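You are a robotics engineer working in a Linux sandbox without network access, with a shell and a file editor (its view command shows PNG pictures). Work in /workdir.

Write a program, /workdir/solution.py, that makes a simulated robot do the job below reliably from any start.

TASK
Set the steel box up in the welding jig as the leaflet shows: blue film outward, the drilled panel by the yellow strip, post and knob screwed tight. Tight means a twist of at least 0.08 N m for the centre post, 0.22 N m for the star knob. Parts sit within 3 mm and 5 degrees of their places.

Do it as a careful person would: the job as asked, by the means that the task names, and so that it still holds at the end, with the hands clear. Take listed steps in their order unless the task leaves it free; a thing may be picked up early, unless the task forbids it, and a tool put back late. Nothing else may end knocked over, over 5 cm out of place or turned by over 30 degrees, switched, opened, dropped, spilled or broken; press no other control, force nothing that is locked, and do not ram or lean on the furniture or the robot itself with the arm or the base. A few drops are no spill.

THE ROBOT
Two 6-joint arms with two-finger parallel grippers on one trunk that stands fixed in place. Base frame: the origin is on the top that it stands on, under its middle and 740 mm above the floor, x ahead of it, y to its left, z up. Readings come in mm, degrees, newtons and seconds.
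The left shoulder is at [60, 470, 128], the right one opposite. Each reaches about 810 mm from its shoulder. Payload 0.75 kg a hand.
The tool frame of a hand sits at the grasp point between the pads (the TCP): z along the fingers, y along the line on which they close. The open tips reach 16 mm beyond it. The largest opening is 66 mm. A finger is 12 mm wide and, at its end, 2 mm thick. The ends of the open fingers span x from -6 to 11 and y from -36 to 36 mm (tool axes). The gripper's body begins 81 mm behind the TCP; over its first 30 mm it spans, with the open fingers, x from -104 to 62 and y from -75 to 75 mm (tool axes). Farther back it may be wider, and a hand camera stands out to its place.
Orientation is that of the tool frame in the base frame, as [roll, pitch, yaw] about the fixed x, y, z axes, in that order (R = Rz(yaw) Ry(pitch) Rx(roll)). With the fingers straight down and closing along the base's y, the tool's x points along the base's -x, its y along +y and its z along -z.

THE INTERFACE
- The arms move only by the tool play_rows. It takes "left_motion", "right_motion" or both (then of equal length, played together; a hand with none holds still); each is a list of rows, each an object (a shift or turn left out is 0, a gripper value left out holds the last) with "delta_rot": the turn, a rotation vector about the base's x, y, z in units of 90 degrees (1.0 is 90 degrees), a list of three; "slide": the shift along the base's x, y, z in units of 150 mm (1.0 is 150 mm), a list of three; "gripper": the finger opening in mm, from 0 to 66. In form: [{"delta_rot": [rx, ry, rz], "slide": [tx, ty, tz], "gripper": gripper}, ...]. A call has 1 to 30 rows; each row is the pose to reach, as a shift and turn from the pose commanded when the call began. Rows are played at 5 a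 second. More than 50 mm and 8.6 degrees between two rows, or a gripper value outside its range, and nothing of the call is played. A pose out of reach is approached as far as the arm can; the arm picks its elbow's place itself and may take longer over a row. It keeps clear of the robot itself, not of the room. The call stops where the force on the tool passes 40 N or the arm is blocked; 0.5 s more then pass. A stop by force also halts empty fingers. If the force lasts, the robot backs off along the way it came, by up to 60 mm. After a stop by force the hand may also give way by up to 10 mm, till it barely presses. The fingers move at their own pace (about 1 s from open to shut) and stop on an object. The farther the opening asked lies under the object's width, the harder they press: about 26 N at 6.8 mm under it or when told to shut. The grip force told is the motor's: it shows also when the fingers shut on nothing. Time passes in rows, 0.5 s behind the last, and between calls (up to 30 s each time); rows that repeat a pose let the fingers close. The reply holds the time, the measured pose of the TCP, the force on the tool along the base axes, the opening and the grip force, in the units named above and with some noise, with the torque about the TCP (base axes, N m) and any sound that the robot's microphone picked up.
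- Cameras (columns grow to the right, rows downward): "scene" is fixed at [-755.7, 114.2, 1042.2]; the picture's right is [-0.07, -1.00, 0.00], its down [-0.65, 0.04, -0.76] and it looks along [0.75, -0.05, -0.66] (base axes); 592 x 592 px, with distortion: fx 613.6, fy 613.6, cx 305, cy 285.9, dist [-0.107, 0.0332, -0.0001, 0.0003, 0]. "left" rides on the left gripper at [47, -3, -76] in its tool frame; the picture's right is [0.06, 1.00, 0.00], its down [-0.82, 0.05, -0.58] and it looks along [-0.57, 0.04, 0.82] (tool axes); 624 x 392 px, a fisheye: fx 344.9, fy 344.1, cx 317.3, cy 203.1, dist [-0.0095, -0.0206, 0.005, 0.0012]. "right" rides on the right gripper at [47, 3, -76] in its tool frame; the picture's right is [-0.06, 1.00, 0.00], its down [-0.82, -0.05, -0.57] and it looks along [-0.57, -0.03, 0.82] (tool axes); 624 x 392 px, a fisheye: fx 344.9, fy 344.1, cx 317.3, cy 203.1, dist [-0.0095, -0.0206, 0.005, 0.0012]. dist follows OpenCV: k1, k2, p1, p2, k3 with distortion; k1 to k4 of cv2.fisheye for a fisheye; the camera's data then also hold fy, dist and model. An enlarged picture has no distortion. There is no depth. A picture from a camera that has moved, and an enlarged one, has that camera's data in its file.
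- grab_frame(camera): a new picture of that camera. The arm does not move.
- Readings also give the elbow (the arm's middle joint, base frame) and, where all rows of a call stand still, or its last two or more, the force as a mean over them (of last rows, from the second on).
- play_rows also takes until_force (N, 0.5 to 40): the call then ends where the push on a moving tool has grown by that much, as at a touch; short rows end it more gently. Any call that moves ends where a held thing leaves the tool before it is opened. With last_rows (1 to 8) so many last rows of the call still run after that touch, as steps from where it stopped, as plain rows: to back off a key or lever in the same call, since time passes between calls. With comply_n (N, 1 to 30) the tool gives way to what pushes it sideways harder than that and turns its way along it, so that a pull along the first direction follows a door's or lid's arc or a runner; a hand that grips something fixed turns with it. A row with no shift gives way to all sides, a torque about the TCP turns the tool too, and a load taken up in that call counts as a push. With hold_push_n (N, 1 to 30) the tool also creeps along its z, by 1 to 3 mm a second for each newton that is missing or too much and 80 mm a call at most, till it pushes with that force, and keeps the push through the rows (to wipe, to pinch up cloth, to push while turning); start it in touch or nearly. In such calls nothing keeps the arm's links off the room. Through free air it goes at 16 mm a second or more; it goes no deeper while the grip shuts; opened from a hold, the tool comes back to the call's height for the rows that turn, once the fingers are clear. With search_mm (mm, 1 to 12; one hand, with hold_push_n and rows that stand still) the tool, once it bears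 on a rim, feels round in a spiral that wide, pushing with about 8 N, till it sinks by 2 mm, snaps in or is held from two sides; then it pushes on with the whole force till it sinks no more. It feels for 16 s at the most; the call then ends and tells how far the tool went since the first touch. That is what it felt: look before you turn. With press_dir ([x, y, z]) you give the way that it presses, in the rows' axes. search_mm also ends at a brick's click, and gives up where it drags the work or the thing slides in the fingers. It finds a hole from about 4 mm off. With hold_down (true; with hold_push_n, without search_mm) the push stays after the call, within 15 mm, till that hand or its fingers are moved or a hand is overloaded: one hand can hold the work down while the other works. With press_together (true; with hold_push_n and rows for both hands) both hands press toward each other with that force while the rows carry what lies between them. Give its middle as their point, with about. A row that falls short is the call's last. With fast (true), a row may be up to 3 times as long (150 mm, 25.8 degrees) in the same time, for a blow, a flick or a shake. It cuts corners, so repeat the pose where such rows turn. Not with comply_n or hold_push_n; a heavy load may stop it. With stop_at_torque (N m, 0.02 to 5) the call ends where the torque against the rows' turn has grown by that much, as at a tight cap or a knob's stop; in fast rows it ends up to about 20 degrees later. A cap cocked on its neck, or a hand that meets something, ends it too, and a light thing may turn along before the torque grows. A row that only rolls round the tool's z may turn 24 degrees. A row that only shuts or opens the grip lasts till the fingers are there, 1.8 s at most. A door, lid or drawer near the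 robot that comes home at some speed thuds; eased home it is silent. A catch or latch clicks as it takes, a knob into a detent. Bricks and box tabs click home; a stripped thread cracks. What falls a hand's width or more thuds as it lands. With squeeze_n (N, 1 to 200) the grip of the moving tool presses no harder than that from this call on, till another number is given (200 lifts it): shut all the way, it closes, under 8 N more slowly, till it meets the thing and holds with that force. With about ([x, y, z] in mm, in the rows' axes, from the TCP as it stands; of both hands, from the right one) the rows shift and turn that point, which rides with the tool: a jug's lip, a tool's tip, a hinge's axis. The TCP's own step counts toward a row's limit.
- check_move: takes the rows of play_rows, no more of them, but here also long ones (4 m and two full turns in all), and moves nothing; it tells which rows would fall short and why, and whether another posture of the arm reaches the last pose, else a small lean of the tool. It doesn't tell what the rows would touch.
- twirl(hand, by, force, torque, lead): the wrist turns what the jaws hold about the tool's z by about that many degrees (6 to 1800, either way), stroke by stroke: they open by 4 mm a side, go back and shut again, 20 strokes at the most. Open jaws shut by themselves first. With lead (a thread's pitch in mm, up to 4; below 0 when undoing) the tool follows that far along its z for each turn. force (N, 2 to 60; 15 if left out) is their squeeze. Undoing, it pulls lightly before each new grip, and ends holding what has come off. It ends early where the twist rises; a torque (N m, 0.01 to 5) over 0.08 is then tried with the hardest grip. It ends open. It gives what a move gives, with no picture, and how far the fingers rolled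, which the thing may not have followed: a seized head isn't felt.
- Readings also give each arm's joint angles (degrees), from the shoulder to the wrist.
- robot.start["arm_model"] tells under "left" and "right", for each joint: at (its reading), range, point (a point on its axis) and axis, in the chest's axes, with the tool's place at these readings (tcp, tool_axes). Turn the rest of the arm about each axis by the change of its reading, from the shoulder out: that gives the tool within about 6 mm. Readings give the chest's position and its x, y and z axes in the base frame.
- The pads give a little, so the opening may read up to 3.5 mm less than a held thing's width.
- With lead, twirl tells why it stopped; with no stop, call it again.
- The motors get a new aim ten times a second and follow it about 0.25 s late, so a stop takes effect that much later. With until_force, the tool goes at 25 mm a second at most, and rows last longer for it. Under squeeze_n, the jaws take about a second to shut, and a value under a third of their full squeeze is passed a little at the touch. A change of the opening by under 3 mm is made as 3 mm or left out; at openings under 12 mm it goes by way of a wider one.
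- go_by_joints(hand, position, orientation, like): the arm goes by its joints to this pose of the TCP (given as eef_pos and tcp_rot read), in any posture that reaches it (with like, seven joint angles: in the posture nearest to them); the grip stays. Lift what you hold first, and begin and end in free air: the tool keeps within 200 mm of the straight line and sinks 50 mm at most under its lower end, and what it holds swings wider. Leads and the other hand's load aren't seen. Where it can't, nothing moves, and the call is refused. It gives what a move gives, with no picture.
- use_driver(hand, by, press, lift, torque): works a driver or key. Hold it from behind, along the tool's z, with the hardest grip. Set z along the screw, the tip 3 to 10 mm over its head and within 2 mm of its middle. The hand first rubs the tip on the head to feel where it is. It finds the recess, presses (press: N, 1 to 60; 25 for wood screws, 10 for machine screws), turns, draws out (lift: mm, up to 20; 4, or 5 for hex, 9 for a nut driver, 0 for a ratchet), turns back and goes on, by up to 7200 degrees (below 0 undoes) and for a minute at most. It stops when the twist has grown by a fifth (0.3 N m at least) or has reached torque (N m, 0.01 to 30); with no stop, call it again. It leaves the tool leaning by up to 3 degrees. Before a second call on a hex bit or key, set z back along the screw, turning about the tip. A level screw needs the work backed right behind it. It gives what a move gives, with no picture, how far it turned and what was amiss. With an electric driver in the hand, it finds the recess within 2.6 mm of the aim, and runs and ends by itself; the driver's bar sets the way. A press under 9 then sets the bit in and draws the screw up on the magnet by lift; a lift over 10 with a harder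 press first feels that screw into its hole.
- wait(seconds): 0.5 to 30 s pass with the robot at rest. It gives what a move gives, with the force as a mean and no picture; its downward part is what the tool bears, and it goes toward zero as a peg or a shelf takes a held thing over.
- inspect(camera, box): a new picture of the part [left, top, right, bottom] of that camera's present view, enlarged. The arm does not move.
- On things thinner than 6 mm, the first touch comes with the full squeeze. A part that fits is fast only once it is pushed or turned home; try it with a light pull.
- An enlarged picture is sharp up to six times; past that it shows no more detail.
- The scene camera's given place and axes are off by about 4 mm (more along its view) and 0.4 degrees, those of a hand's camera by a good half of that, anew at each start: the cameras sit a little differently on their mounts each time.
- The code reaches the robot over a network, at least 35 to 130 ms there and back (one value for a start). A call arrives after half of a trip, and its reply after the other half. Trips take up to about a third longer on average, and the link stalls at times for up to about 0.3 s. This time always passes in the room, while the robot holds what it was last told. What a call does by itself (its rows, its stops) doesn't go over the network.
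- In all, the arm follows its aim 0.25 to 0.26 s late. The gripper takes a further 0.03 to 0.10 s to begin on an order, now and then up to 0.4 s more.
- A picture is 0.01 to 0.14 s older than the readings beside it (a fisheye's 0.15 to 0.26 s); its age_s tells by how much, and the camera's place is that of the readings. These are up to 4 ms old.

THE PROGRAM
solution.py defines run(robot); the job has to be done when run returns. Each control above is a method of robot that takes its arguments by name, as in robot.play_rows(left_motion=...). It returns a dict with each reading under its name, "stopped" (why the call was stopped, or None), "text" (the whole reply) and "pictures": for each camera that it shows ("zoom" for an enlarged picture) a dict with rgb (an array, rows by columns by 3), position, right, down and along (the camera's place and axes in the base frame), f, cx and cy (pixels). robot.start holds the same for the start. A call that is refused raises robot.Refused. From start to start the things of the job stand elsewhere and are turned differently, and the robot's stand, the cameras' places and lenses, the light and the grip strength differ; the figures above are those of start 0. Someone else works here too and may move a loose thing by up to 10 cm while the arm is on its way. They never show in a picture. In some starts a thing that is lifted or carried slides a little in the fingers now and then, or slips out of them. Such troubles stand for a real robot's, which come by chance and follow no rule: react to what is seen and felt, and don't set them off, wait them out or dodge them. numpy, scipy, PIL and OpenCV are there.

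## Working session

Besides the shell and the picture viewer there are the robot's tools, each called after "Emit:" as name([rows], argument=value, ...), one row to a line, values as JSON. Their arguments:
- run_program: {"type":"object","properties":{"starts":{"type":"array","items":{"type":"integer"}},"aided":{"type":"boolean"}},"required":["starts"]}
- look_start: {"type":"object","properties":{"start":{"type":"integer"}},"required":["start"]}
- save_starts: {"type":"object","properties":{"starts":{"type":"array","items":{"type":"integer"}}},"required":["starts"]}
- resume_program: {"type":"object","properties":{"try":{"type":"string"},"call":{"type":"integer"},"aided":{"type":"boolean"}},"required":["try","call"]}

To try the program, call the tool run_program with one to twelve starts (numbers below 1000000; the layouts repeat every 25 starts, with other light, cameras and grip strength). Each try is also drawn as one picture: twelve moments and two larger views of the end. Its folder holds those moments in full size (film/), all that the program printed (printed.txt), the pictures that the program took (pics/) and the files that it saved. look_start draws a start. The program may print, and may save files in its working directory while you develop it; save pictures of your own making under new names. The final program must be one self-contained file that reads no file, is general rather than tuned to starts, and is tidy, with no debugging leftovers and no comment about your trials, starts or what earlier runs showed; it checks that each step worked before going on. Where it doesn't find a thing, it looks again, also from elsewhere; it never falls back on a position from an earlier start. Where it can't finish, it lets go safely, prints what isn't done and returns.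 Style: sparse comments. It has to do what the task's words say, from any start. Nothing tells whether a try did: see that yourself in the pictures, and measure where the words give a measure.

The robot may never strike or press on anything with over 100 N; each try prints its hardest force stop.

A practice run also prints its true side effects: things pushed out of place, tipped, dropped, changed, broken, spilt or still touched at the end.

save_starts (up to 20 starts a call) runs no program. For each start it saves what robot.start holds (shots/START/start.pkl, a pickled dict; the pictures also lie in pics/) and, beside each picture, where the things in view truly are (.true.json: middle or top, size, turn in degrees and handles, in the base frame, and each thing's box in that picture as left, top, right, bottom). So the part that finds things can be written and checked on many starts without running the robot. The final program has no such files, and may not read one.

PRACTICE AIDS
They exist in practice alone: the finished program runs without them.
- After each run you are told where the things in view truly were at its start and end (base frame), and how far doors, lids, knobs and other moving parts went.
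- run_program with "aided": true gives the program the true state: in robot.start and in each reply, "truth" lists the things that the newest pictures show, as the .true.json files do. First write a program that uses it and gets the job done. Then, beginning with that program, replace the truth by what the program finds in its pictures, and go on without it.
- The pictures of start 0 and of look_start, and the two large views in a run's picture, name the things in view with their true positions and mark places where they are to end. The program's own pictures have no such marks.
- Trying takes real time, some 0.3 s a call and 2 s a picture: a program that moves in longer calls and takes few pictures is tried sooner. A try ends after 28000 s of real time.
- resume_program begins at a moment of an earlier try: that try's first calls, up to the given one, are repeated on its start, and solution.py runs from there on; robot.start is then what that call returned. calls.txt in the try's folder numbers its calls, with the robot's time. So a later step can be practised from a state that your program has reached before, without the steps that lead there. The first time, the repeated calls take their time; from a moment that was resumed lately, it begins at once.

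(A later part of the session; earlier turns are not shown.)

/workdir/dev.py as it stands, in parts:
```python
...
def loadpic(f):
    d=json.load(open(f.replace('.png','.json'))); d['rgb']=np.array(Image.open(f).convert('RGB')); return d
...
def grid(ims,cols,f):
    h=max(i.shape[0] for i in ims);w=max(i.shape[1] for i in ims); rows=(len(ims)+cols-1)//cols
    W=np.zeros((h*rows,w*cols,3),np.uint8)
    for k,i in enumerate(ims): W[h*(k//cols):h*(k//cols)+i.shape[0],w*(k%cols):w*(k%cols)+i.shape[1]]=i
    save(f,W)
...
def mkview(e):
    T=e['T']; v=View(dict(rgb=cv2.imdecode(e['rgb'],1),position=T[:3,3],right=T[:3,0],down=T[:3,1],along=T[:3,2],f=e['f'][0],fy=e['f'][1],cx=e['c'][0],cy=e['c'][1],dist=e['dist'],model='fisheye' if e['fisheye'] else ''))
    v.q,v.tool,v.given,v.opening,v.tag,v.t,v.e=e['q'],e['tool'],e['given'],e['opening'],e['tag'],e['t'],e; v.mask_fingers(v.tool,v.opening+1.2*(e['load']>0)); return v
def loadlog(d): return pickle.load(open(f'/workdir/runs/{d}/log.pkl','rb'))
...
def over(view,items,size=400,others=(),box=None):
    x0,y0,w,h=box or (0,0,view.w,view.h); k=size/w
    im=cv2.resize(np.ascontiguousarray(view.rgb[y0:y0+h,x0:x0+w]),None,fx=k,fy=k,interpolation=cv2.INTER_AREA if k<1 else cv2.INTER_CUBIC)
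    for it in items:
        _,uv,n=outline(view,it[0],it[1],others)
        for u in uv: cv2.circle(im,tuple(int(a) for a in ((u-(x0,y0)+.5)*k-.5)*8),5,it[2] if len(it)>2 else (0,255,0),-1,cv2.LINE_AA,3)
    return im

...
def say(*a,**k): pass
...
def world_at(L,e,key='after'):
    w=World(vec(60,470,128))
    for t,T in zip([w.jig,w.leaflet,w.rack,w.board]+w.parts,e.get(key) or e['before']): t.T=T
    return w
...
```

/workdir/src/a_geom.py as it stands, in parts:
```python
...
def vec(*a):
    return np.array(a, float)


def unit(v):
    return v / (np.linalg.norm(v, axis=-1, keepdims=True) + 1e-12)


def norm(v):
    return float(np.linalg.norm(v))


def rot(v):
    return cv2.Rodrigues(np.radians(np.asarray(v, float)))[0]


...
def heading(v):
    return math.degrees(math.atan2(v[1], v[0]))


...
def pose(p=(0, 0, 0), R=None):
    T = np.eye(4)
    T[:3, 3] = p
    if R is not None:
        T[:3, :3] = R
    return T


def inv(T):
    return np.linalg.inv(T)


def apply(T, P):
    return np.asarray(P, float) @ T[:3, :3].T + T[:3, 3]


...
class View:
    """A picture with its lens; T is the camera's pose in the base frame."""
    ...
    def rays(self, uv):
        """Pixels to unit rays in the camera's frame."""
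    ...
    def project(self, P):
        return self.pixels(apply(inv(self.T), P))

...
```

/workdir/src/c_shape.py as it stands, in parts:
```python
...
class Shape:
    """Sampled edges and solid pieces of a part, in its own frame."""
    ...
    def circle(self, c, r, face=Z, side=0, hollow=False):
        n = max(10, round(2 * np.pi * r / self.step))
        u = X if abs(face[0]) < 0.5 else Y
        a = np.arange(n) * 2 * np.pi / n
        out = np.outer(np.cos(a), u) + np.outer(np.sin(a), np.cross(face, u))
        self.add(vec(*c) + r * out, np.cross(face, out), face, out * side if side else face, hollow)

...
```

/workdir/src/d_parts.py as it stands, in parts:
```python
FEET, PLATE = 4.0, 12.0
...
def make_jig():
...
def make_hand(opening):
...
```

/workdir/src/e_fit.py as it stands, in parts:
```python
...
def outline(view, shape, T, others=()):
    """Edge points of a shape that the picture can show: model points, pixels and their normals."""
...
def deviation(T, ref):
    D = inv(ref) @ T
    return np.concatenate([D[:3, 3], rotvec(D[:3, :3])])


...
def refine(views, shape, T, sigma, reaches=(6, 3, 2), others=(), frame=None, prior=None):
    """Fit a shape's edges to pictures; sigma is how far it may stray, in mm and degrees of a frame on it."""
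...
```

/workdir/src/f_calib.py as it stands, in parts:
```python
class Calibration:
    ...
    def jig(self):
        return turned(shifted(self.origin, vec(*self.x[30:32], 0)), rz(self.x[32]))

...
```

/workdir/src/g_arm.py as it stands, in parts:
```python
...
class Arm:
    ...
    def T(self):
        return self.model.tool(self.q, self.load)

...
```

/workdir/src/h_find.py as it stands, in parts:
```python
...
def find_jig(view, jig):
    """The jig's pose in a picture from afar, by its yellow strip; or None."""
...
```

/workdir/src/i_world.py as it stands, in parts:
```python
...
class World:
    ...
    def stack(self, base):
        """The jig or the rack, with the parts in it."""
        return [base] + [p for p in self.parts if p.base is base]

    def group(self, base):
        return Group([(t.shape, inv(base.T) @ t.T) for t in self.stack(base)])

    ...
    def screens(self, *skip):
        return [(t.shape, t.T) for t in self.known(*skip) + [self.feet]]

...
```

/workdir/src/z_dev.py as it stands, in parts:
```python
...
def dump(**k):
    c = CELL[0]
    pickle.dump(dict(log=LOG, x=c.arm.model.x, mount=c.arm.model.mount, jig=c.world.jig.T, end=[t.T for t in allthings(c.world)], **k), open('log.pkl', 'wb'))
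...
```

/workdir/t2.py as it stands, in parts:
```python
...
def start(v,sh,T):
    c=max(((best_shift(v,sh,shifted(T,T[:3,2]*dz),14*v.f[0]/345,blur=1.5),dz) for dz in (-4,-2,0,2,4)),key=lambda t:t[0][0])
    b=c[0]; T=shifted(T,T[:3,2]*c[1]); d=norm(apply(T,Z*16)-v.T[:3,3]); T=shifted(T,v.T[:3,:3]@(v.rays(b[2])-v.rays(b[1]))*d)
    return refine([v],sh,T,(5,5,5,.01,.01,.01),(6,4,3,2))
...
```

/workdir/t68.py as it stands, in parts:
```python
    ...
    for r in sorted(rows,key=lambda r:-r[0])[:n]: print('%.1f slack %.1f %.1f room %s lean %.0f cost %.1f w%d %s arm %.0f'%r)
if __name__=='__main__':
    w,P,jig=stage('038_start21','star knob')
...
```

```bash
cd /workdir; cat > t92.py <<'E'
from dev import *
rows=[]
for d in sorted(glob.glob('runs/05[01]_start*'))+sorted(glob.glob('runs/049_start*')):
    f=sorted(glob.glob(d+'/pics/*scene.png'))
    if not f: continue
    v=View(loadpic(f[0])); print(d,f[0][-14:],v.T[:3,3],v.f)
E
python3 t92.py; sed -n 1,204p src/a_geom.py | grep -n "def \|class "
```

```text
runs/050_start110 /000_scene.png [ 637.2 1045.4  720.8] [553.6 553.6]
runs/050_start111 /000_scene.png [749.9 996.7 825.3] [590.5 590.5]
runs/050_start112 /000_scene.png [ 369.8 1096.4 1282.2] [678.7 678.7]
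runs/050_start113 /000_scene.png [ 635.5 1052.4  835.9] [580.7 580.7]
runs/050_start114 /000_scene.png [473.7 942.1 959.7] [589.5 589.5]
runs/050_start115 /000_scene.png [ 744.8 1244.6 1145.3] [728.9 728.9]
runs/050_start116 /000_scene.png [-359.3  228.2 1047.9] [468.1 468.1]
runs/050_start117 /000_scene.png [ 717.4 1629.4 1180.1] [728.9 728.9]
runs/050_start118 /000_scene.png [-558.1   94.3 1228. ] [614.8 614.8]
runs/050_start119 /000_scene.png [ 671.  1410.7  942. ] [691.2 691.2]
runs/051_start120 /000_scene.png [-474.8  165.6  931. ] [410.7 410.7]
runs/051_start121 /000_scene.png [ 447.3 1165.3 1176.6] [728.9 728.9]
runs/051_start122 /000_scene.png [ 704.  1492.6  912.7] [728.9 728.9]
runs/051_start123 /000_scene.png [-430.8   96.5  939.2] [382.3 382.3]
runs/051_start124 /000_scene.png [ 711.3 1581.9 1186.1] [728.9 728.9]
runs/051_start125 /000_scene.png [-824.2  116.8  851.4] [728.9 728.9]
runs/051_start126 /000_scene.png [ 477.2 1861.1 1069.5] [728.9 728.9]
runs/051_start127 /000_scene.png [ 507.2 1092.2 1274.7] [687.9 687.9]
runs/051_start128 /000_scene.png [-812.6 -318.1  913.1] [705.1 705.1]
runs/051_start129 /000_scene.png [389.7 853.5 985.4] [518.1 518.1]
runs/049_start100 /000_scene.png [-411.6   19.2  787.2] [581.6 581.6]
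runs/049_start101 /000_scene.png [ 511.4 1749.3 1251.9] [728.9 728.9]
runs/049_start102 /000_scene.png [ 718.5 1032.5  708.2] [639.3 639.3]
runs/049_start103 /000_scene.png [-471.3  129.6  918.9] [458.9 458.9]
runs/049_start104 /000_scene.png [-342.    88.8  892.5] [663.6 663.6]
runs/049_start105 /000_scene.png [ 774.7 1309.3 1043.9] [728.9 728.9]
runs/049_start106 /000_scene.png [ 579.2 1117.7 1242.5] [720.6 720.6]
runs/049_start107 /000_scene.png [-837.6 -184.5  947. ] [550.7 550.7]
runs/049_start108 /000_scene.png [ 547.9 1222.9 1202. ] [680.5 680.5]
runs/049_start109 /000_scene.png [ 651.1 1371.7  883.5] [728.9 728.9]
21:def vec(*a):
25:def unit(v):
29:def norm(v):
33:def rot(v):
37:def rotvec(R):
41:def rz(a):
45:def heading(v):
49:def angle(a, b):
53:def between(a, b):
57:def pose(p=(0, 0, 0), R=None):
65:def inv(T):
69:def apply(T, P):
73:def shifted(T, d):
77:def turned(T, R, about=None):
82:def gap(A, B):
86:def blend(A, B, s):
90:class View:
93:    def __init__(self, pic):
108:    def colours(self):
113:    def table_warmth(self):
122:    def tint(self):
130:    def tensor(self, blur):
139:    def mask_fingers(self, tool, opening, margin=3):
152:    def past_fingers(self, P, uv):
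160:    def pixels(self, P):
178:    def rays(self, uv):
195:    def project(self, P):
198:    def on_plane(self, uv, z):
202:    def inside(self, uv, margin=0):
```

```bash
cd /workdir; cat > t92.py <<'E'
from dev import *
ims=[]
for d in ['051_start128','049_start107','051_start125','049_start100','050_start117','051_start126']:
    f=sorted(glob.glob('runs/'+d+'/pics/*scene.png'))
    v=View(loadpic(f[0])); print(d,f[0][-14:],v.T[:3,3],v.f)
    im=over(v,[],430); k=430/v.w
    for z in range(0,1001,100):
        for x,col in ((0,(0,255,0)),(-100,(255,0,0))):
            u=(v.project(vec(x,0,z))+.5)*k
            cv2.circle(im,tuple(int(a) for a in u),2,col,-1)
    ims.append(im)
grid(ims,3,'/tmp/a.png')
E
python3 t92.py
```

```text
051_start128 /000_scene.png [-812.6 -318.1  913.1] [705.1 705.1]
049_start107 /000_scene.png [-837.6 -184.5  947. ] [550.7 550.7]
051_start125 /000_scene.png [-824.2  116.8  851.4] [728.9 728.9]
049_start100 /000_scene.png [-411.6   19.2  787.2] [581.6 581.6]
050_start117 /000_scene.png [ 717.4 1629.4 1180.1] [728.9 728.9]
051_start126 /000_scene.png [ 477.2 1861.1 1069.5] [728.9 728.9]
```

View /tmp/a.png

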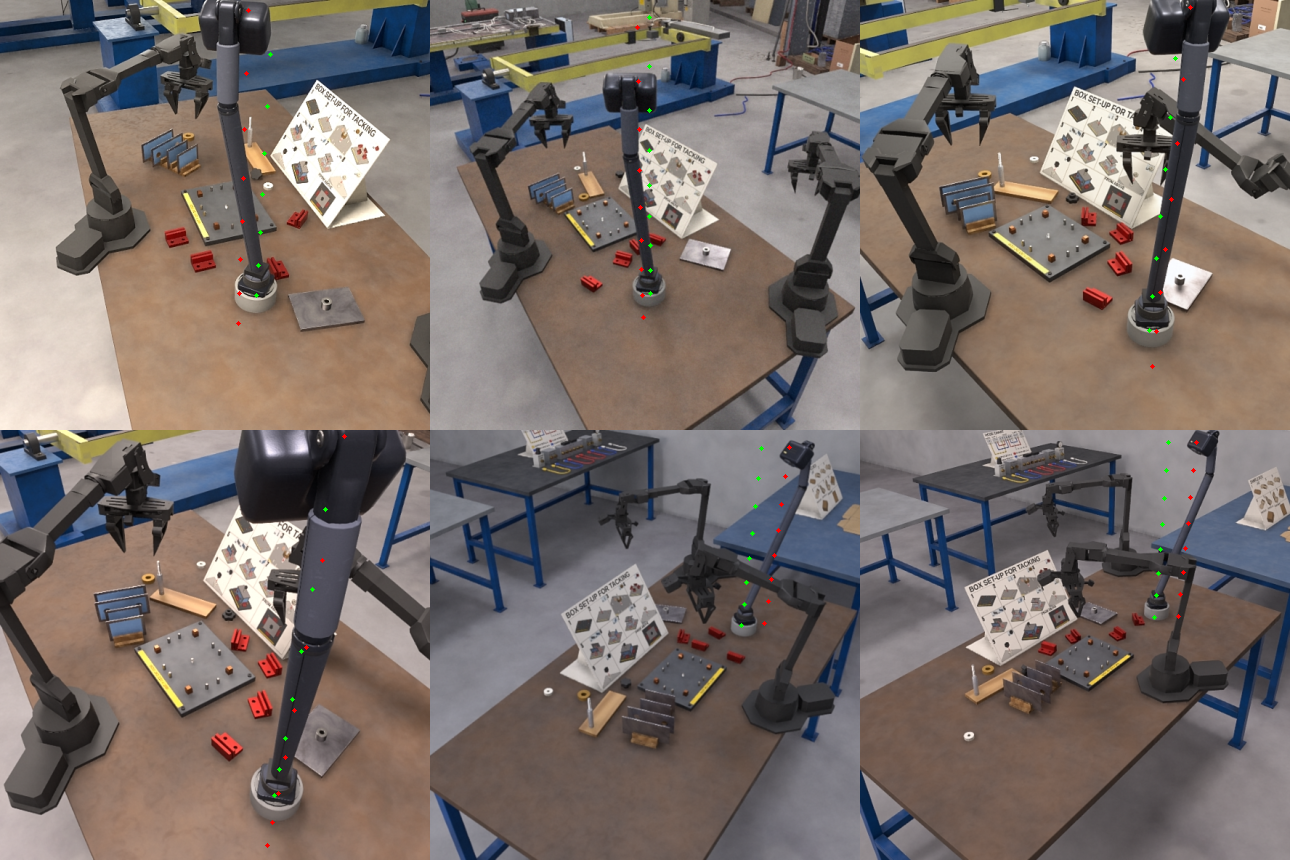

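```bash
cd /workdir; cat > t93.py <<'E'
from dev import *
D=['051_start128','049_start107','051_start125','049_start100','050_start117','051_start126']
V=[View(loadpic(sorted(glob.glob('runs/'+d+'/pics/*scene.png'))[0])) for d in D]
pts={'foot':{0:(255,266),1:(220,274),2:(293,303),3:(280,345),4:(318,180),5:(299,166)},
'junction':{0:(229,108),1:(200,150),2:(325,122),3:(316,210)},
'sleeve':{0:(227,44),1:(198,110),2:(333,44),3:(335,93),4:(373,55),5:(350,45)},
'head':{0:(237,28),1:(200,93),4:(366,25),5:(343,11)}}
for n,o in pts.items():
    A=np.zeros((3,3));b=np.zeros(3)
    for i,u in o.items():
        v=V[i];k=430/v.w; d=unit(v.T[:3,:3]@v.rays(np.array([u])/k)[0]); M=np.eye(3)-np.outer(d,d); A+=M;b+=M@v.T[:3,3]
    p=np.linalg.solve(A,b); print(n,p,[ (V[i].project(p)*430/V[i].w-u).round(1) for i,u in o.items()])
E
python3 t93.py; python3 - <<'E'
import pickle,glob
d=pickle.load(open('/workdir/shots/0/start.pkl','rb'))
print(d.keys()); 
for s in range(0,20,3):
    d=pickle.load(open(f'/workdir/shots/{s}/start.pkl','rb')); print(s,[(k,d[k]) for k in d if 'chest' in k], d['left_elbow'])
E
grep -n "trunk\|\.feet" src/*.py; sed -n 90,160p src/a_geom.py
```

```text
foot [-9.56  2.06 91.84] [array([0.4, 4.1]), array([-1.6,  0. ]), array([-1.5, -0.9]), array([-2.8,  1.2]), array([-2.1, -3.9]), array([-0.4,  1.3])]
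junction [-161.75    0.96  568.96] [array([-0.8, -2.1]), array([1.3, 5.9]), array([ 1.3, -4.8]), array([-3.7, -3.4])]
sleeve [-136.62   17.55  630.85] [array([-1. , 16.3]), array([-2.6, 11. ]), array([-17.1,  22.2]), array([-31.9,  24.5]), array([ -4.5, -16.4]), array([ -4.5, -12.4])]
head [-125.56    6.39  685.49] [array([-0.7, -4.3]), array([ 1.6, -0.6]), array([ 0.4, -3.4]), array([0.2, 5.2])]
dict_keys(['stopped', 'text', 't', 'left_eef_pos', 'left_tcp_rot', 'left_force', 'left_moment', 'left_opening', 'left_grip_force', 'left_joint angles', 'left_elbow', 'right_eef_pos', 'right_tcp_rot', 'right_force', 'right_moment', 'right_opening', 'right_grip_force', 'right_joint angles', 'right_elbow', 'chest position', 'chest axes', 'pictures', 'arm_model'])
0 [('chest position', [-0.1, 0.0, 128.0]), ('chest axes', [[1.0, 0.0, 0.0], [0.0, 1.0, 0.0], [0.0, 0.0, 1.0]])] [60.0, 470.0, 434.0]
3 [('chest position', [0.0, 0.1, 128.0]), ('chest axes', [[1.0, 0.0, 0.0], [0.0, 1.0, 0.0], [0.0, 0.0, 1.0]])] [24.9, 483.1, 431.8]
6 [('chest position', [-0.2, -0.0, 128.1]), ('chest axes', [[1.0, 0.0, 0.0], [0.0, 1.0, 0.0], [0.0, 0.0, 1.0]])] [88.1, 464.1, 433.1]
9 [('chest position', [0.1, -0.1, 127.9]), ('chest axes', [[1.0, 0.0, 0.0], [0.0, 1.0, 0.0], [0.0, 0.0, 1.0]])] [66.9, 467.2, 434.1]
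12 [('chest position', [0.0, -0.1, 127.9]), ('chest axes', [[1.0, 0.0, 0.0], [0.0, 1.0, 0.0], [0.0, 0.0, 1.0]])] [66.0, 470.1, 433.9]
15 [('chest position', [0.1, 0.0, 128.1]), ('chest axes', [[1.0, 0.0002, 0.0], [-0.0002, 1.0, 0.0], [0.0, 0.0, 1.0]])] [69.2, 464.9, 433.9]
18 [('chest position', [-0.1, -0.1, 128.1]), ('chest axes', [[1.0, 0.0, 0.0], [0.0, 1.0, 0.0], [0.0, 0.0, 1.0]])] [73.0, 465.0, 434.1]
src/i_world.py:43:        trunk, feet, (x, y) = Shape(), Shape(), shoulder[:2]
src/i_world.py:44:        trunk.drums += [(0, 0, 50, 0, 110), (0, 0, 28, 0, 1100)]
src/i_world.py:46:        self.trunk, self.feet = Thing("trunk", trunk, T=np.eye(4)), Thing("feet", feet, T=np.eye(4))
src/i_world.py:60:        things = [self.trunk, self.jig, self.leaflet, self.rack, self.board] + self.parts
src/i_world.py:78:        for thing in [self.trunk, self.jig, self.leaflet, self.rack, self.board] + self.parts:
src/i_world.py:89:        return Obstacles(self.known(*skip), self.feet)
src/i_world.py:94:        return Obstacles(self.known(), self.feet, max(low, -4) * (low < 2.5))
src/i_world.py:97:        return [(t.shape, t.T) for t in self.known(*skip) + [self.feet]]
src/k_eyes.py:220:        for thing in [part] + w.known(part, w.trunk, w.jig, w.rack):
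class View:
    """A picture with its lens; T is the camera's pose in the base frame."""

    def __init__(self, pic):
        self.rgb = np.ascontiguousarray(pic["rgb"])
        self.h, self.w = self.rgb.shape[:2]
        axes = np.array([pic["right"], pic["down"], pic["along"]], float).T
        self.T = pose(pic["position"], Rotation.from_matrix(axes).as_matrix())
        self.f = vec(pic["f"], pic.get("fy", pic["f"]))
        self.c = vec(pic["cx"], pic["cy"])
        self.dist = np.array(pic.get("dist", [0] * 5), float)
        self.fisheye = pic.get("model") == "fisheye"
        self.free = np.ones((self.h, self.w), bool)
        lab = cv2.cvtColor(self.rgb.astype(np.float32) / 255, cv2.COLOR_RGB2Lab)
        self.lab = cv2.GaussianBlur(lab, (0, 0), 0.6)
        self.grain = 0.35 + 1.5 * float(np.median(np.linalg.norm(self.lab[:, 2:] - self.lab[:, :-2], axis=2))) / 2
        self.screens, self.hand, self.warmth = [], None, None

    def colours(self):
        """Log brightness, redness and blueness of each pixel."""
        L = np.log(cv2.GaussianBlur(self.rgb.astype(np.float32), (0, 0), 0.7) + 8)
        return np.stack([L[..., 1], L[..., 0] - L[..., 1], L[..., 2] - L[..., 1]])

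    def table_warmth(self):
        """How much more red than blue this camera shows the table, which fills most of a picture from well above."""
        rows, columns = 4 * np.argwhere(self.free[::4, ::4]).T
        P = self.on_plane(np.stack([columns, rows], 1), 0)
        _, r, b = self.colours()[:, rows, columns]
        warmth = (r - b)[np.linalg.norm(P - (300, 200, 0), axis=1) < 450]
        return float(np.median(warmth[warmth > np.percentile(warmth, 75) - 0.12]))

    def tint(self):
        """The colours against the table's."""
        F = self.colours()
        warmth = self.table_warmth() if self.warmth is None else self.warmth
        brown = self.free & (np.abs(F[1] - F[2] - warmth) < 0.1)
        return F - np.median(F[:, brown if brown.sum() > 500 else self.free], 1)[:, None, None]

    @functools.lru_cache(5)
    def tensor(self, blur):
        """Edge direction as a doubled angle, fading to zero where there is no edge."""
        gx, gy = (cv2.Sobel(self.lab, cv2.CV_32F, *d) / 8 for d in ((1, 0), (0, 1)))
        t = np.stack([(gx * gx - gy * gy).sum(2), 2 * (gx * gy).sum(2)], 2)
        t /= (gx * gx + gy * gy).sum(2)[..., None] + (3 * self.grain) ** 2
        t[~self.free] = 0
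        t[[0, -1]] = t[:, [0, -1]] = 0
        return cv2.GaussianBlur(t, (0, 0), blur)

    def mask_fingers(self, tool, opening, margin=3):
        mask = np.zeros((self.h, self.w), np.uint8)
        corners = np.array([(6.5, 0, 16), (-3.3, 0, 16), (-17, 5.5, -52), (-21, 7, -75), (0, 70, -75),
                            (26, 70, -46), (26, 14, -46), (13, 27, -33), (6.5, 1.5, 16), (6.5, 0, 16)])
        P = np.vstack([np.linspace(a, b, 12) for a, b in zip(corners, corners[1:])])
        for side in (1, -1):
            Q = (P + Y * opening / 2) * (1, side, 1)
            for part in (Q, Q[24:72], np.vstack([Q[:36], Q[84:]])):
                cv2.fillPoly(mask, [np.clip(self.project(apply(tool, part)), -9000, 9000).astype(np.int32)], 1)
        size = 2 * round(margin * self.f[0] / 345) + 1
        self.hand = inv(tool), opening
        self.free = cv2.dilate(mask, cv2.getStructuringElement(cv2.MORPH_ELLIPSE, (size, size))) == 0

    def past_fingers(self, P, uv):
        """Which of the points, at these pixels, the fingers do not hide."""
        free = self.free[uv[:, 1].astype(int), uv[:, 0].astype(int)]
        if self.hand is None:
            return free
        (x, y, z), opening = apply(self.hand[0], P).T, self.hand[1]
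        return free | (z < 12) & ((np.abs(y) < opening / 2 - 1) & (opening > 14) | (x > 16 - 0.4 * z))

    def pixels(self, P):
```

```bash
cd /workdir; cat src/z_dev.py; ls runs | tail -75 | tr '\n' ' '; grep -n "def fit_near" -A22 src/h_find.py; grep -n "def make_hand" -A14 src/*.py; grep -n "def new_panel" -A32 src/d_parts.py
```

```text
import pickle, time, traceback, sys
LOG = []
def wrap(a, period=360.0): return (a + period / 2) % period - period / 2
np.set_printoptions(precision=2, suppress=True, linewidth=200)
_look, _note = Arm.look, Arm.note
TAG = ['']; NOW = [0.0]; CELL = [None]; CALLS = [0]; TRUTH = []
_out = open('say.txt', 'w')
def _fmt(a):
    if isinstance(a, Thing): return a.name + ('(lost)' if a.T is None else '(%.0f,%.0f,%.1f t%.0f y%.0f)' % (*a.centre, angle(a.T[:3, 2], Z), heading(a.T[:3, 0])))
    if isinstance(a, np.ndarray): return '[' + ' '.join('%.1f' % v for v in a.ravel()) + ']'
    if isinstance(a, tuple): return ' '.join(map(_fmt, a))
    if isinstance(a, float): return '%.2f' % a
    return str(a)
def say(*a, loud=False):
    s = '%.0f v%d ' % (NOW[0], sum(e['kind'] == 'view' for e in LOG) - 1) + _fmt(a)
    _out.write(s + '\n'); _out.flush()
    if loud: print(s)
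    c = CELL[0]
    if c is not None:
        for e in LOG[::-1]:
            if e['kind'] == 'view':
                if c.held and e.get('tool') is not None and gap(e['tool'], c.arm.T)[0] < 0.5: c.held.T = c.arm.T @ inv(c.G)
                if abs(e['t'] - NOW[0]) < 0.01 or 'after' not in e: e['after'] = [None if t.T is None else t.T.copy() for t in allthings(c.world)]
                break
def allthings(w): return [w.jig, w.leaflet, w.rack, w.board] + w.parts
def keep(v, tag=None, arm=None):
    c = CELL[0]
    LOG.append(dict(kind='view', tag=tag or TAG[0], rgb=cv2.imencode('.png', v.rgb)[1], T=v.T, f=v.f, c=v.c, dist=v.dist, fisheye=v.fisheye, q=getattr(v, 'q', None), tool=getattr(v, 'tool', None),
                    given=getattr(v, 'given', None), opening=arm and arm.opening, t=NOW[0], load=arm and arm.load, G=c and c.G, held=c and c.held and c.world.parts.index(c.held),
                    before=c and [None if t.T is None else t.T.copy() for t in allthings(c.world)]))
def _look2(self, *a, **k):
    v = _look(self, *a, **k); keep(v, None, self)
    return v
def _note2(self, r):
    _note(self, r); NOW[0] = r['t']
    if True:
        LOG.append(dict(kind='move', side=self.side, tag=TAG[0], t=r['t'], q=self.q, goal=getattr(self, 'goal', None), way=getattr(self, 'way', None), bias=getattr(self, 'bias', None), load=self.load,
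                        T=self.T, F=r[self.side+'_force'], M=r[self.side+'_moment'], opening=self.opening, grip=r[self.side+'_grip_force'], stopped=r['stopped'], text=r['text']))
        if r['stopped'] or 'out of reach' in r['text'] or 'sound' in r['text'].lower(): say('REPLY', r['stopped'], ' | '.join(l for l in r['text'].splitlines() if not l.startswith(('left', 'right', 'chest', 't:')))[:400])
_send = Arm.send
def _send2(self, *a, **k):
    r = _send(self, *a, **k)
    if LOG[-1]['kind'] == 'move': LOG[-1]['aim'] = self.aim; LOG[-1]['rows'] = len(a[0])
    return r
Arm.look, Arm.note, Arm.send = _look2, _note2, _send2
_init = Scout.__init__
def _init2(self, *a):
    _init(self, *a); CELL[0] = self
Scout.__init__ = _init2
def dump(**k):
    c = CELL[0]
    pickle.dump(dict(log=LOG, x=c.arm.model.x, mount=c.arm.model.mount, jig=c.world.jig.T, end=[t.T for t in allthings(c.world)], **k), open('log.pkl', 'wb'))
SEEN = []
def _watch(r):
    c = CELL[0]
    for t in r.get('truth', []):
        p = vec(*t['centre']); key = t['name']
        if c and c.held and norm(p - apply(c.arm.T @ inv(c.G), c.held.middle)) < 30 and key.split()[-1] == c.held.name.split()[-1]:
            if TAG[0] != 'screw': _out.write('   HELD %s %s y%.0f t%.0f\n' % (key, _fmt(p), t['yaw'], t['tilt']))
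            continue
        same = [s for s in SEEN if s[0] == key]
        if not any(norm(s[1] - p) < 1.5 and abs(wrap(s[2] - t['yaw'])) < 2 and abs(s[3] - t['tilt']) < 2 for s in same):
            SEEN[:] = [s for s in SEEN if not (s[0] == key and norm(s[1] - p) < 15)] + [(key, p, t['yaw'], t['tilt'])]
            if TAG[0] not in ('calib', ''): _out.write('   TRUTH %s %s y%.0f t%.0f\n' % (key, _fmt(p), t['yaw'], t['tilt']))
    return r
class Spy:
    def __init__(s, robot): s.r = robot
    def __getattr__(s, k):
        a = getattr(s.r, k)
        return (lambda **kw: _watch(a(**kw))) if k in ('grab_frame', 'inspect') else a
_run = run
def run(robot):
    _watch(robot.start); t0 = time.time(); _run(Spy(robot)); import resource; print('real %.0f s, sim %.0f s, cpu %.0f s, peak %.0f MB' % (time.time() - t0, NOW[0], time.process_time(), resource.getrusage(0).ru_maxrss / 1e3))
def truth(c, part):
    r = c.robot.r.grab_frame(camera='left') if 'truth' in c.robot.start else {}
    return str([(t['centre'], t['yaw'], t['tilt']) for t in r.get('truth', []) if t['name'].split()[-1] == part.name.split()[-1]])
041_start86 041_start87 042_start88 042_start89 042_start90 042_start91 042_start92 042_start93 042_start94 042_start95 042_start97 042_start98 043_start45 043_start46 043_start47 043_start48 043_start52 043_start53 043_start54 043_start67 043_start91 043_start92 044_start48 045_start48 046_start46 046_start57 046_start58 046_start59 046_start60 046_start61 046_start62 046_start63 046_start64 046_start65 047_start66 047_start68 047_start69 047_start70 047_start71 047_start72 047_start73 047_start74 047_start81 047_start96 048_start66 049_start100 049_start101 049_start102 049_start103 049_start104 049_start105 049_start106 049_start107 049_start108 049_start109 050_start110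 050_start111 050_start112 050_start113 050_start114 050_start115 050_start116 050_start117 050_start118 050_start119 051_start120 051_start121 051_start122 051_start123 051_start124 051_start125 051_start126 051_start127 051_start128 051_start129 194:def fit_near(views, part, T, others):
195-    """Fit a part that should have this pose; a looser fit has to match clearly better."""
196-    lobed = part.period == 60
197-    if lobed:
198-        T = max(search(views[0], part.shape, T, 0.5, range(0, 60, 5), others), key=lambda f: f[0], default=(0, T))[1]
199-
200-    def fitted(rise, sigma):
201-        start = shifted(T, Z * rise)
202-        return refine(views, part.shape, start, sigma, (6, 4, 3, 2), others, pose(apply(start, part.middle)))
203-
204-    fit = fitted(0, (0.4, 0.4, 0.3, 0.2, 0.2, 5 if lobed else 0.4))
205-    loose = [fitted(rise, (1.5, 1.5, 3, 1.5, 1.5, 3)) for rise in (0, 4, -3)]
206-    loose = best(f for f in loose if f.T[2, 3] > T[2, 3] - 5)
207-    say('check', part.name, len(views), fit.share, fit.count, deviation(fit.T, T), 'loose', loose.share, loose.count, deviation(loose.T, T))  #dev
208-    return loose if loose.score > fit.score + 0.15 * loose.count else fit
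209-
210-
211-def fit_anew(view, thing, levels, others):
212-    """The best fit of a thing where it is supposed to be, or at a patch of its colour beside that place."""
213-    spots = [P.mean(0) for _, P in blobs(view, thing.colour, thing.centre[2], 0.3 * thing.radius ** 2, others)]
214-    beside = [spot for spot in spots if 5 < norm(spot - thing.centre) < 2 * thing.radius][:1]
215-    return best([fit_at(view, thing, thing.centre, 8, levels, others)]
216-                + [fit_at(view, thing, spot, 0.3 * thing.radius, levels, others) for spot in beside])
src/d_parts.py:31:def make_hand(opening):
src/d_parts.py-32-    s = Shape()
src/d_parts.py-33-    y = opening / 2
src/d_parts.py-34-    s.boxes += [(vec(-8, -y - 8, -5), vec(12, y + 8, 16)), (vec(-22, -y - 27, -73), vec(26, y + 27, -5)),
src/d_parts.py-35-                (vec(-30, -78, -105), vec(30, 78, -73)), (vec(-104, -25, -135), vec(63, 25, -75)),
src/d_parts.py-36-                (vec(-40, -40, -240), vec(40, 40, -105))]
src/d_parts.py-37-    return s
src/d_parts.py-38-
src/d_parts.py-39-
src/d_parts.py-40-def make_fingertips(opening):
src/d_parts.py-41-    s = Shape()
src/d_parts.py-42-    for k in (1, -1):
src/d_parts.py-43-        y = k * opening / 2
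src/d_parts.py-44-        for s.step, a, b in ((0.7, (6.7, y, 16), (-2.4, y, 16)), (0.15, (7.2, y + k * 0.25, 16), (7.2, y + k, 16)),
src/d_parts.py-45-                             (1.5, (-3.45, y + k * 0.15, 14.2), (-9.5, y + k * 1.8, -5.6))):
```

```bash
cd /workdir; grep -n "drilled" runs/051_start128/say.txt | head -5; awk '/plan.*drilled/{f=1} f{print; n++} n>45{exit}' runs/051_start128/say.txt | cut -c1-170
```

```text
250:504 v54 plan drilled panel(447,519,45.0 t0 y167) cost 1.1 width 2 opening 18 lean 0  [7.1 23.6 91.6 0.5 64.0 18.7]
253:512 v55 review drilled panel(448,520,45.0 t0 y167) 0.63 59 [-0.2 0.0 -0.0 -0.0 -0.0 0.3]
260:   HELD drilled side panel [242.0 252.0 101.0] y-135 t0
262:   HELD drilled side panel [242.0 252.0 101.0] y-135 t0
264:530 v57 in hand drilled panel 0.95 351 [3.0 0.1 1.2 -0.3 0.3 -0.2]
504 v54 plan drilled panel(447,519,45.0 t0 y167) cost 1.1 width 2 opening 18 lean 0  [7.1 23.6 91.6 0.5 64.0 18.7]
504 v54 go 2
512 v55 rack 0.76 487 [0.8 -0.5 -0.0 0.0 -0.0 -0.0]
512 v55 review drilled panel(448,520,45.0 t0 y167) 0.63 59 [-0.2 0.0 -0.0 -0.0 -0.0 0.3]
516 v55 creep 1.06 0.17 [-0.7 0.1 -1.6 0.3 -1.0 -0.3]
517 v55 creep -0.02 0.96 [1.2 0.1 0.6 0.2 -0.2 -0.2]
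521 v55 at grip [-0.1 0.7 0.4 0.4 0.1 0.1]
522 v55 gripped 1.40 [-0.2 0.3 0.3 0.3 0.1 -0.1]
524 v55 lifted [-1.1 -0.5 0.5 0.0 -0.0 -0.3] 1.40
524 v55 go 3
   HELD drilled side panel [242.0 252.0 101.0] y-135 t0
530 v56 anchor 0.87 974 [-0.0 0.0 0.3 -0.1 -0.1 0.1]
   HELD drilled side panel [242.0 252.0 101.0] y-135 t0
530 v57 afar 0.75 1478 [-3.0 1.6 -3.3 -0.0 0.0 -0.1]
530 v57 in hand drilled panel 0.95 351 [3.0 0.1 1.2 -0.3 0.3 -0.2]
   HELD drilled side panel [241.0 250.0 84.0] y-135 t0
536 v58 anchor 0.88 907 [0.5 -0.2 -0.0 -0.1 -0.2 0.2]
   HELD drilled side panel [241.0 250.0 84.0] y-135 t0
536 v59 afar 0.73 1323 [-3.0 1.7 -2.5 0.0 0.1 -0.2]
536 v59 in hand drilled panel 0.92 343 [-1.0 0.1 -0.1 0.1 -0.1 -0.1]
545 v59 at gate 23 0 0 [-0.4 -1.0 -0.2 -0.5 -0.0 -0.3]
546 v59 creep -0.26 1.55 [0.4 0.5 -0.6 -1.1 -1.0 -0.4]
548 v59 creep 0.21 0.99 [-0.2 0.2 -0.3 -0.5 -0.3 -0.3]
549 v59 creep 0.77 1.69 [0.2 1.8 -1.1 0.6 0.2 -0.5]
   HELD drilled side panel [241.0 249.0 58.0] y-134 t1
549 v60 anchor 0.87 785 [0.0 0.2 0.0 -0.2 -0.1 0.2]
   HELD drilled side panel [241.0 249.0 58.0] y-134 t1
549 v61 afar 0.71 1139 [-2.7 1.4 -2.7 0.0 0.0 -0.2]
549 v61 in hand drilled panel 0.89 259 [-2.6 -0.8 -2.1 -0.2 -0.1 -0.2]
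549 v61 landed 0.10 [-4.6 -0.2 2.1 -0.9 0.5 0.7]
   TRUTH drilled side panel [241.0 249.0 56.0] y-134 t0
554 v62 anchor 0.90 1043 [0.0 0.2 0.4 -0.1 -0.1 0.2]
554 v63 afar 0.75 1413 [-3.4 1.6 -3.5 -0.0 0.0 -0.1]
554 v63 check drilled panel 2 0.94 423 [-2.4 -0.6 -0.8 -0.3 0.1 0.9] loose 0.96 432 [-3.4 -0.3 -0.4 -0.3 0.1 0.9]
554 v63 MOUNTED drilled panel
554 v63 plan long panel(458,564,45.0 t0 y167) cost 1.1 width 2 opening 18 lean 0  [13.2 26.8 86.8 0.5 65.6 24.8]
554 v63 go 1
559 v64 rack 0.81 535 [-0.1 -0.5 -0.4 0.2 -0.2 -0.1]
559 v64 review long panel(459,564,44.8 t0 y167) 0.72 67 [-0.0 -0.0 0.0 0.1 -0.0 0.3]
564 v64 creep -0.10 2.39 [-1.3 0.6 -0.4 0.3 -1.1 -0.2]
565 v64 creep 1.05 2.70 [-0.5 0.8 -0.7 0.1 -0.3 -0.1]
566 v64 at grip [0.6 0.2 -0.5 0.0 -0.5 0.1]
567 v64 gripped 1.40 [0.3 -0.1 -0.5 -0.0 -0.4 -0.0]
569 v64 lifted [0.0 -0.3 -0.2 -0.2 0.1 0.0] 1.40
569 v64 go 3
   HELD long side panel [315.0 178.0 102.0] y45 t0
```

```bash
cd /workdir; cat > t94.py <<'E'
from dev import *
import re
# gather every sighting of a held panel with the fixed camera, with the true offset along the panel
out=[]
for d in sorted(glob.glob('runs/04[1-9]_start*')+glob.glob('runs/051_start*')):
    try: s=open(d+'/say.txt').read().splitlines(); L=loadlog(d[5:])
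    except Exception: continue
    if not any('HELD' in l for l in s): continue
    E=[e for e in L['log'] if e['kind']=='view']
    c=None; held=None; seqs=[]; cur=None
    f=sorted(glob.glob(d+'/pics/*scene.png'))
    if not f: continue
    for l in s:
        m=re.match(r'\s+(TRUTH|HELD) (.*) \[(\S+) (\S+) (\S+)\] y(\S+) t(\S+)',l)
        if m:
            p=np.array([float(m[3]),float(m[4])])
            if 'post' in m[2] and m[1]=='TRUTH' and 73<float(m[5])<82:
                k=np.round((p-(314.8,251.1))/35.36); c=k*35.36+(314.8,251.1)
            if m[1]=='HELD': held=(p,float(m[6]),float(m[5]))
        if ' gripped ' in l: cur=[]; seqs.append(cur); held=None
        m=re.match(r'\d+ v(\d+) in hand (\w+) panel (\S+) (\d+) \[(.*)\]',l)
        if m and cur is not None and c is not None:
            n=int(m[1])
            if E[n]['tag']=='afar':
                cur.append(dict(hand=E[n-1],afar=E[n],truth=None if held is None else (held[0]-c,held[1],held[2]),kind=m[2],line=l,n=n)); held=None
    seen=find_jig(View(loadpic(f[0])),make_jig())
    out.append(dict(run=d[5:],seqs=[q for q in seqs if q],seen=seen,scene=View(loadpic(f[0])).T))
    pickle.dump(out.pop(),open('/tmp/ph_%s.pkl'%d[5:],'wb'))
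E
time python3 t94.py; ls /tmp/ph_* | wc -l; du -ch /tmp/ph_* | tail -1
```

```text
71
710M	total
real	0m26.606s
user	0m25.339s
sys	0m1.975s
```

```bash
cd /workdir; cat > t95.py <<'E'
from dev import *
import multiprocessing as mp
def mast():
    s=Shape(); s.drums+=[(0,0,50,0,110)]
    s.slabs+=[(pose((-85,0,330),rot(Y*-17.8)),vec(26,26,260)),(pose((-140,0,660)),vec(55,70,90))]
    return s
MAST=mast()
def afarview(e):
    T=e['T']; return View(dict(rgb=cv2.imdecode(e['rgb'],1),position=T[:3,3],right=T[:3,0],down=T[:3,1],along=T[:3,2],f=e['f'][0],fy=e['f'][1],cx=e['c'][0],cy=e['c'][1],dist=e['dist']))
def setup(s,fix,new):
    e=s['afar']; w=world_at(None,e,'before'); part=w.parts[e['held']]
    for p in w.parts:
        if p is not part and p.T is not None and np.abs(apply(inv(w.jig.T),p.centre)[:2]).max()<85: p.base=w.jig
    hv=mkview(s['hand']); av=afarview(e); tool=hv.tool
    av.screens=[(make_hand(hv.opening),tool)]
    if new:
        w.trunk.shape=MAST; w.trunk.T=w.jig.T@inv(fix) if fix is not None else np.eye(4)
    return w,part,hv,av,tool
def fit_in_hand(w,part,views,tool,G,mode):
    part.T=tool@inv(G); others=w.screens(part)
    def fitted(reaches, sliding, turning, x=0, z=0, turn=0, roll=0):
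        T = tool @ pose((x, 0, z + 8), rot(Y * turn + X * roll)) @ pose(Z * -8) @ inv(G)
        return refine(views, part.shape, T, (sliding, 0.6, sliding, 1.5, turning, 1.5), reaches, others, tool)
    def worth(fit):
        off = deviation(fit.T @ G, tool)
        return fit.score - fit.count * (0.012 * norm(off[:3]) + 0.02 * abs(off[4]))
    near, far = (5, 4, 3, 2), (16, 11, 7, 4, 3, 2)
    fit=fitted(near,*mode['first']) if len(views)>1 else fitted(near,.2,.25)
    if len(views)>1:
        if mode.get('second'):
            slid=fitted(near,3,4)
            if worth(slid)>worth(fit)+mode['second']*slid.count: fit=slid
        for tries in (itertools.product((near, far), (3,), (0.25, 4)),
                      itertools.product((far,), (3,), (4,), (0, -4, 4), (0, 5), (0, -7, 7, -18, 18))):
            if fit.share < 0.88:
                slid = max((fitted(*t) for t in tries), key=worth)
                fit = slid if worth(slid) > worth(fit) + 0.1 * slid.count and slid.count > 0.9 * fit.count else fit
    return fit
def one(f,modes):
    D=pickle.load(open(f,'rb')); rows=[]
    for qi,seq in enumerate(D['seqs']):
        Gs={k:seq[0]['hand']['G'] for k in modes}
        for si,s in enumerate(seq):
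            row=dict(run=D['run'],kind=s['kind'],n=s['n'],qi=qi,si=si,last=si==len(seq)-1,cam=D['scene'][:3,3])
            for k,mode in modes.items():
                w,part,hv,av,tool=setup(s,D['seen'],mode.get('mast'))
                G=Gs[k]; part.T=tool@inv(G)
                if mode.get('mast'):
                    fj=refine([av],w.group(w.jig),w.jig.T,(3,3,3,.2,.2,.2),(4,3,2),w.screens(*w.stack(w.jig)))
                    av.T=w.jig.T@inv(fj.T)@av.T
                n=len(outline(av,part.shape,part.T,w.screens(part))[0])
                views=[hv,av] if n>=mode.get('least',0) else [hv]
                fit=fit_in_hand(w,part,views,tool,G,mode) if mode.get('first') else None
                dev=deviation(fit.T@G,tool) if fit else np.zeros(6)
                if fit and fit.share>min(.55,part.shows): Gs[k]=inv(fit.T)@tool
                P=inv(w.jig.T)@tool@inv(Gs[k]); c=apply(P,part.middle); ax=np.round(P[:3,0]); err=np.nan; ez=np.nan
                if s['truth'] is not None:
                    a=np.radians(np.round((heading(w.jig.T[:3,:3]@ax)-45)/90)*90+45)
                    err=c@ax-s['truth'][0]@(np.cos(a),np.sin(a)); ez=c[2]+FEET-s['truth'][2]
                row[k]=dict(err=err,ez=ez,n=n,share=fit and fit.share,count=fit and fit.count,dev=dev)
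            rows.append(row)
    return rows
def go(modes,files=None):
    files=files or sorted(glob.glob('/tmp/ph_*'))
    with mp.Pool(2) as p: R=sum(p.starmap(one,[(f,modes) for f in files]),[])
    pickle.dump(R,open('/tmp/R.pkl','wb')); return R
def report(R,modes):
    for k in modes:
        for kind in ('drilled','long','short'):
            for name,sel in (('first',lambda r:r['si']==0),('second',lambda r:r['si']==1),('last',lambda r:r['last'])):
                e=np.array([r[k]['err'] for r in R if r['kind']==kind and sel(r)]); e=e[~np.isnan(e)]
                print('%-8s %-8s %-7s n=%d rms %.2f med %.2f p95 %.2f max %.1f  >1.5: %d'%(k,kind,name,len(e),np.sqrt((e**2).mean()),np.median(abs(e)),np.percentile(abs(e),95),abs(e).max(),(abs(e)>1.5).sum()))
if __name__=='__main__':
    cv2.setNumThreads(1)
    modes=dict(none={},old=dict(first=(3,4)),mast=dict(first=(3,4),mast=1),tight=dict(first=(.2,.25),mast=1,second=.03))
    R=go(modes); report(R,modes)
E
OMP_NUM_THREADS=1 OPENBLAS_NUM_THREADS=1 timeout 570 python3 t95.py
```

```text
(no output)
```

```bash
cd /workdir; cat > t96.py <<'E'
from t95 import *
import time
modes=dict(none={},old=dict(first=(3,4)),mast=dict(first=(3,4),mast=1),tight=dict(first=(.2,.25),mast=1,second=.03))
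t=time.time(); R=one('/tmp/ph_051_start128.pkl',modes); print(time.time()-t,len(R))
for r in R[:24]: print(r['kind'],r['n'],r['si'],*['| %s e%.1f n%d %s %s'%(k,r[k]['err'],r[k]['n'],r[k]['share'] and round(r[k]['share'],2),r[k]['count']) for k in modes])
E
OMP_NUM_THREADS=1 OPENBLAS_NUM_THREADS=1 timeout 400 python3 t96.py; ps aux | grep t95 | head
```

```text
101.33400011062622 29
drilled 57 0 | none e-0.1 n295 None None | old e3.0 n295 0.95 351 | mast e1.5 n294 0.92 344 | tight e0.3 n294 0.94 350
drilled 59 1 | none e0.4 n293 None None | old e2.4 n290 0.92 343 | mast e1.3 n291 0.92 345 | tight e0.9 n292 0.92 346
drilled 61 2 | none e-0.1 n209 None None | old e-0.6 n207 0.89 259 | mast e-1.3 n207 0.89 261 | tight e-1.3 n208 0.89 260
long 66 0 | none e-1.3 n78 None None | old e-1.3 n78 0.48 75 | mast e-1.1 n0 0.77 64 | tight e-1.1 n0 0.77 64
long 66 1 | none enan n78 None None | old enan n78 0.48 75 | mast enan n0 0.8 66 | tight enan n0 0.8 66
long 68 2 | none e-1.5 n77 None None | old e-1.5 n77 0.54 73 | mast e2.9 n0 0.85 69 | tight e1.2 n0 0.83 68
long 68 3 | none enan n77 None None | old enan n77 0.54 73 | mast enan n0 0.83 68 | tight enan n0 0.85 70
long 70 4 | none e-0.7 n33 None None | old e6.4 n33 0.77 85 | mast e3.9 n0 0.79 65 | tight e2.0 n0 0.77 63
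long 73 5 | none e-0.9 n94 None None | old e6.3 n77 0.49 80 | mast e5.5 n0 0.89 71 | tight e1.8 n0 0.8 66
long 73 6 | none enan n94 None None | old enan n77 0.49 80 | mast enan n0 0.86 69 | tight enan n0 0.8 66
long 75 7 | none e-1.2 n70 None None | old e6.0 n81 0.53 73 | mast e5.6 n0 0.85 67 | tight e3.6 n0 0.86 70
long 77 8 | none e-3.2 n93 None None | old e4.3 n76 0.42 64 | mast e4.9 n0 0.86 67 | tight e2.8 n0 0.85 67
long 77 9 | none enan n93 None None | old enan n76 0.42 64 | mast enan n0 0.86 67 | tight enan n0 0.86 69
long 79 10 | none e-3.4 n93 None None | old e4.1 n76 0.42 64 | mast e5.4 n0 0.81 65 | tight e3.1 n0 0.83 68
long 79 11 | none enan n93 None None | old enan n76 0.42 64 | mast enan n0 0.81 65 | tight enan n0 0.84 68
long 81 12 | none e-3.4 n98 None None | old e4.1 n81 0.45 69 | mast e6.7 n0 0.83 64 | tight e3.1 n0 0.81 66
long 81 13 | none enan n98 None None | old enan n81 0.45 69 | mast enan n0 0.84 65 | tight enan n0 0.85 69
long 83 14 | none e-2.8 n89 None None | old e4.8 n72 0.45 68 | mast e8.5 n0 0.91 69 | tight e4.3 n0 0.89 70
long 83 15 | none enan n89 None None | old enan n72 0.45 68 | mast enan n0 0.91 69 | tight enan n0 0.89 70
long 85 16 | none e-3.6 n93 None None | old e4.0 n76 0.44 68 | mast e8.3 n0 0.88 67 | tight e4.1 n0 0.87 69
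long 85 17 | none enan n93 None None | old enan n76 0.44 68 | mast enan n0 0.89 68 | tight enan n0 0.89 70
long 88 18 | none e-3.2 n94 None None | old e4.4 n78 0.49 80 | mast e10.7 n0 0.89 65 | tight e6.2 n0 0.85 68
long 88 19 | none enan n94 None None | old enan n78 0.49 80 | mast enan n0 0.89 66 | tight enan n0 0.88 70
long 90 20 | none e-3.1 n94 None None | old e4.5 n77 0.44 66 | mast e12.4 n0 0.9 65 | tight e6.4 n0 0.81 64
agent    17090  0.0  0.0   4320  2636 ?        S    15:04   0:00 grep t95
```

```bash
cd /workdir; python3 - <<'E'
s=open('t95.py').read()
s=s.replace("""        for si,s in enumerate(seq):
""","""        for si,s in enumerate(seq[:4]):
            cache={}
""").replace("""                w,part,hv,av,tool=setup(s,D['seen'],mode.get('mast'))
                G=Gs[k]; part.T=tool@inv(G)
                if mode.get('mast'):
""","""                new=mode.get('mast') not in cache
                if new: cache[mode.get('mast')]=setup(s,D['seen'],mode.get('mast'))
                w,part,hv,av,tool=cache[mode.get('mast')]
                G=Gs[k]; part.T=tool@inv(G)
                if mode.get('mast') and new:
""").replace("""    with mp.Pool(2) as p: R=sum(p.starmap(one,[(f,modes) for f in files]),[])""","""    with mp.Pool(2,maxtasksperchild=4) as p: R=sum(p.starmap(one,[(f,modes) for f in files],1),[])""").replace("tight=dict(first=(.2,.25),mast=1,second=.03))","tight=dict(first=(.2,.25),mast=1,second=.03,least=60))").replace("mast=dict(first=(3,4),mast=1)","mast=dict(first=(3,4),mast=1,least=60)")
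open('t95.py','w').write(s)
E
(OMP_NUM_THREADS=1 OPENBLAS_NUM_THREADS=1 python3 t95.py > /tmp/t95.out 2>&1; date >> /tmp/t95.out); cat /tmp/t95.out
```

```text
Still running in the background as job /tmp/bash_jobs.1000/2766357274b2 (pid 17104).
```

```bash
cat /tmp/t95.out
```

```text
none     drilled  first   n=69 rms 1.06 med 0.33 p95 0.92 max 7.8  >1.5: 2
none     drilled  second  n=69 rms 1.05 med 0.30 p95 0.93 max 7.8  >1.5: 1
none     drilled  last    n=69 rms 1.02 med 0.35 p95 1.07 max 7.2  >1.5: 1
none     long     first   n=67 rms 0.76 med 0.44 p95 1.42 max 2.3  >1.5: 3
none     long     second  n=64 rms 0.68 med 0.50 p95 1.26 max 1.8  >1.5: 2
none     long     last    n=64 rms 0.70 med 0.44 p95 1.47 max 2.1  >1.5: 3
none     short    first   n=133 rms 0.58 med 0.31 p95 1.26 max 1.5  >1.5: 1
none     short    second  n=133 rms 0.61 med 0.38 p95 1.24 max 1.9  >1.5: 4
none     short    last    n=119 rms 0.60 med 0.33 p95 0.98 max 3.3  >1.5: 2
old      drilled  first   n=69 rms 0.80 med 0.31 p95 1.83 max 3.0  >1.5: 5
old      drilled  second  n=69 rms 0.85 med 0.51 p95 1.81 max 2.4  >1.5: 6
old      drilled  last    n=69 rms 0.64 med 0.40 p95 1.45 max 1.8  >1.5: 3
old      long     first   n=67 rms 0.84 med 0.40 p95 1.17 max 5.2  >1.5: 1
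old      long     second  n=64 rms 0.64 med 0.36 p95 1.05 max 2.6  >1.5: 1
old      long     last    n=64 rms 0.57 med 0.42 p95 1.09 max 1.8  >1.5: 1
old      short    first   n=133 rms 0.47 med 0.30 p95 0.92 max 1.6  >1.5: 1
old      short    second  n=133 rms 0.53 med 0.35 p95 1.03 max 1.3  >1.5: 0
old      short    last    n=119 rms 0.51 med 0.27 p95 1.02 max 1.4  >1.5: 0
mast     drilled  first   n=69 rms 0.69 med 0.35 p95 1.49 max 2.4  >1.5: 3
mast     drilled  second  n=69 rms 0.78 med 0.55 p95 1.58 max 2.1  >1.5: 5
mast     drilled  last    n=69 rms 0.67 med 0.39 p95 1.44 max 1.9  >1.5: 2
mast     long     first   n=67 rms 0.86 med 0.47 p95 1.19 max 5.4  >1.5: 1
mast     long     second  n=64 rms 0.63 med 0.33 p95 1.04 max 2.6  >1.5: 2
mast     long     last    n=64 rms 0.57 med 0.43 p95 0.96 max 1.8  >1.5: 1
mast     short    first   n=133 rms 0.49 med 0.32 p95 1.00 max 1.6  >1.5: 1
mast     short    second  n=133 rms 0.56 med 0.39 p95 1.08 max 1.4  >1.5: 0
mast     short    last    n=119 rms 0.60 med 0.40 p95 1.09 max 2.7  >1.5: 2
tight    drilled  first   n=69 rms 0.56 med 0.31 p95 0.90 max 2.4  >1.5: 1
tight    drilled  second  n=69 rms 0.58 med 0.45 p95 1.00 max 1.9  >1.5: 1
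tight    drilled  last    n=69 rms 0.63 med 0.43 p95 1.38 max 1.9  >1.5: 2
tight    long     first   n=67 rms 0.84 med 0.43 p95 1.05 max 5.4  >1.5: 1
tight    long     second  n=64 rms 0.62 med 0.32 p95 1.06 max 2.6  >1.5: 2
tight    long     last    n=64 rms 0.54 med 0.41 p95 0.95 max 1.8  >1.5: 1
tight    short    first   n=133 rms 0.44 med 0.26 p95 0.83 max 1.6  >1.5: 1
tight    short    second  n=133 rms 0.53 med 0.34 p95 1.10 max 1.3  >1.5: 0
tight    short    last    n=119 rms 0.49 med 0.31 p95 0.92 max 1.3  >1.5: 0
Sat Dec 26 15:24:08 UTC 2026
```

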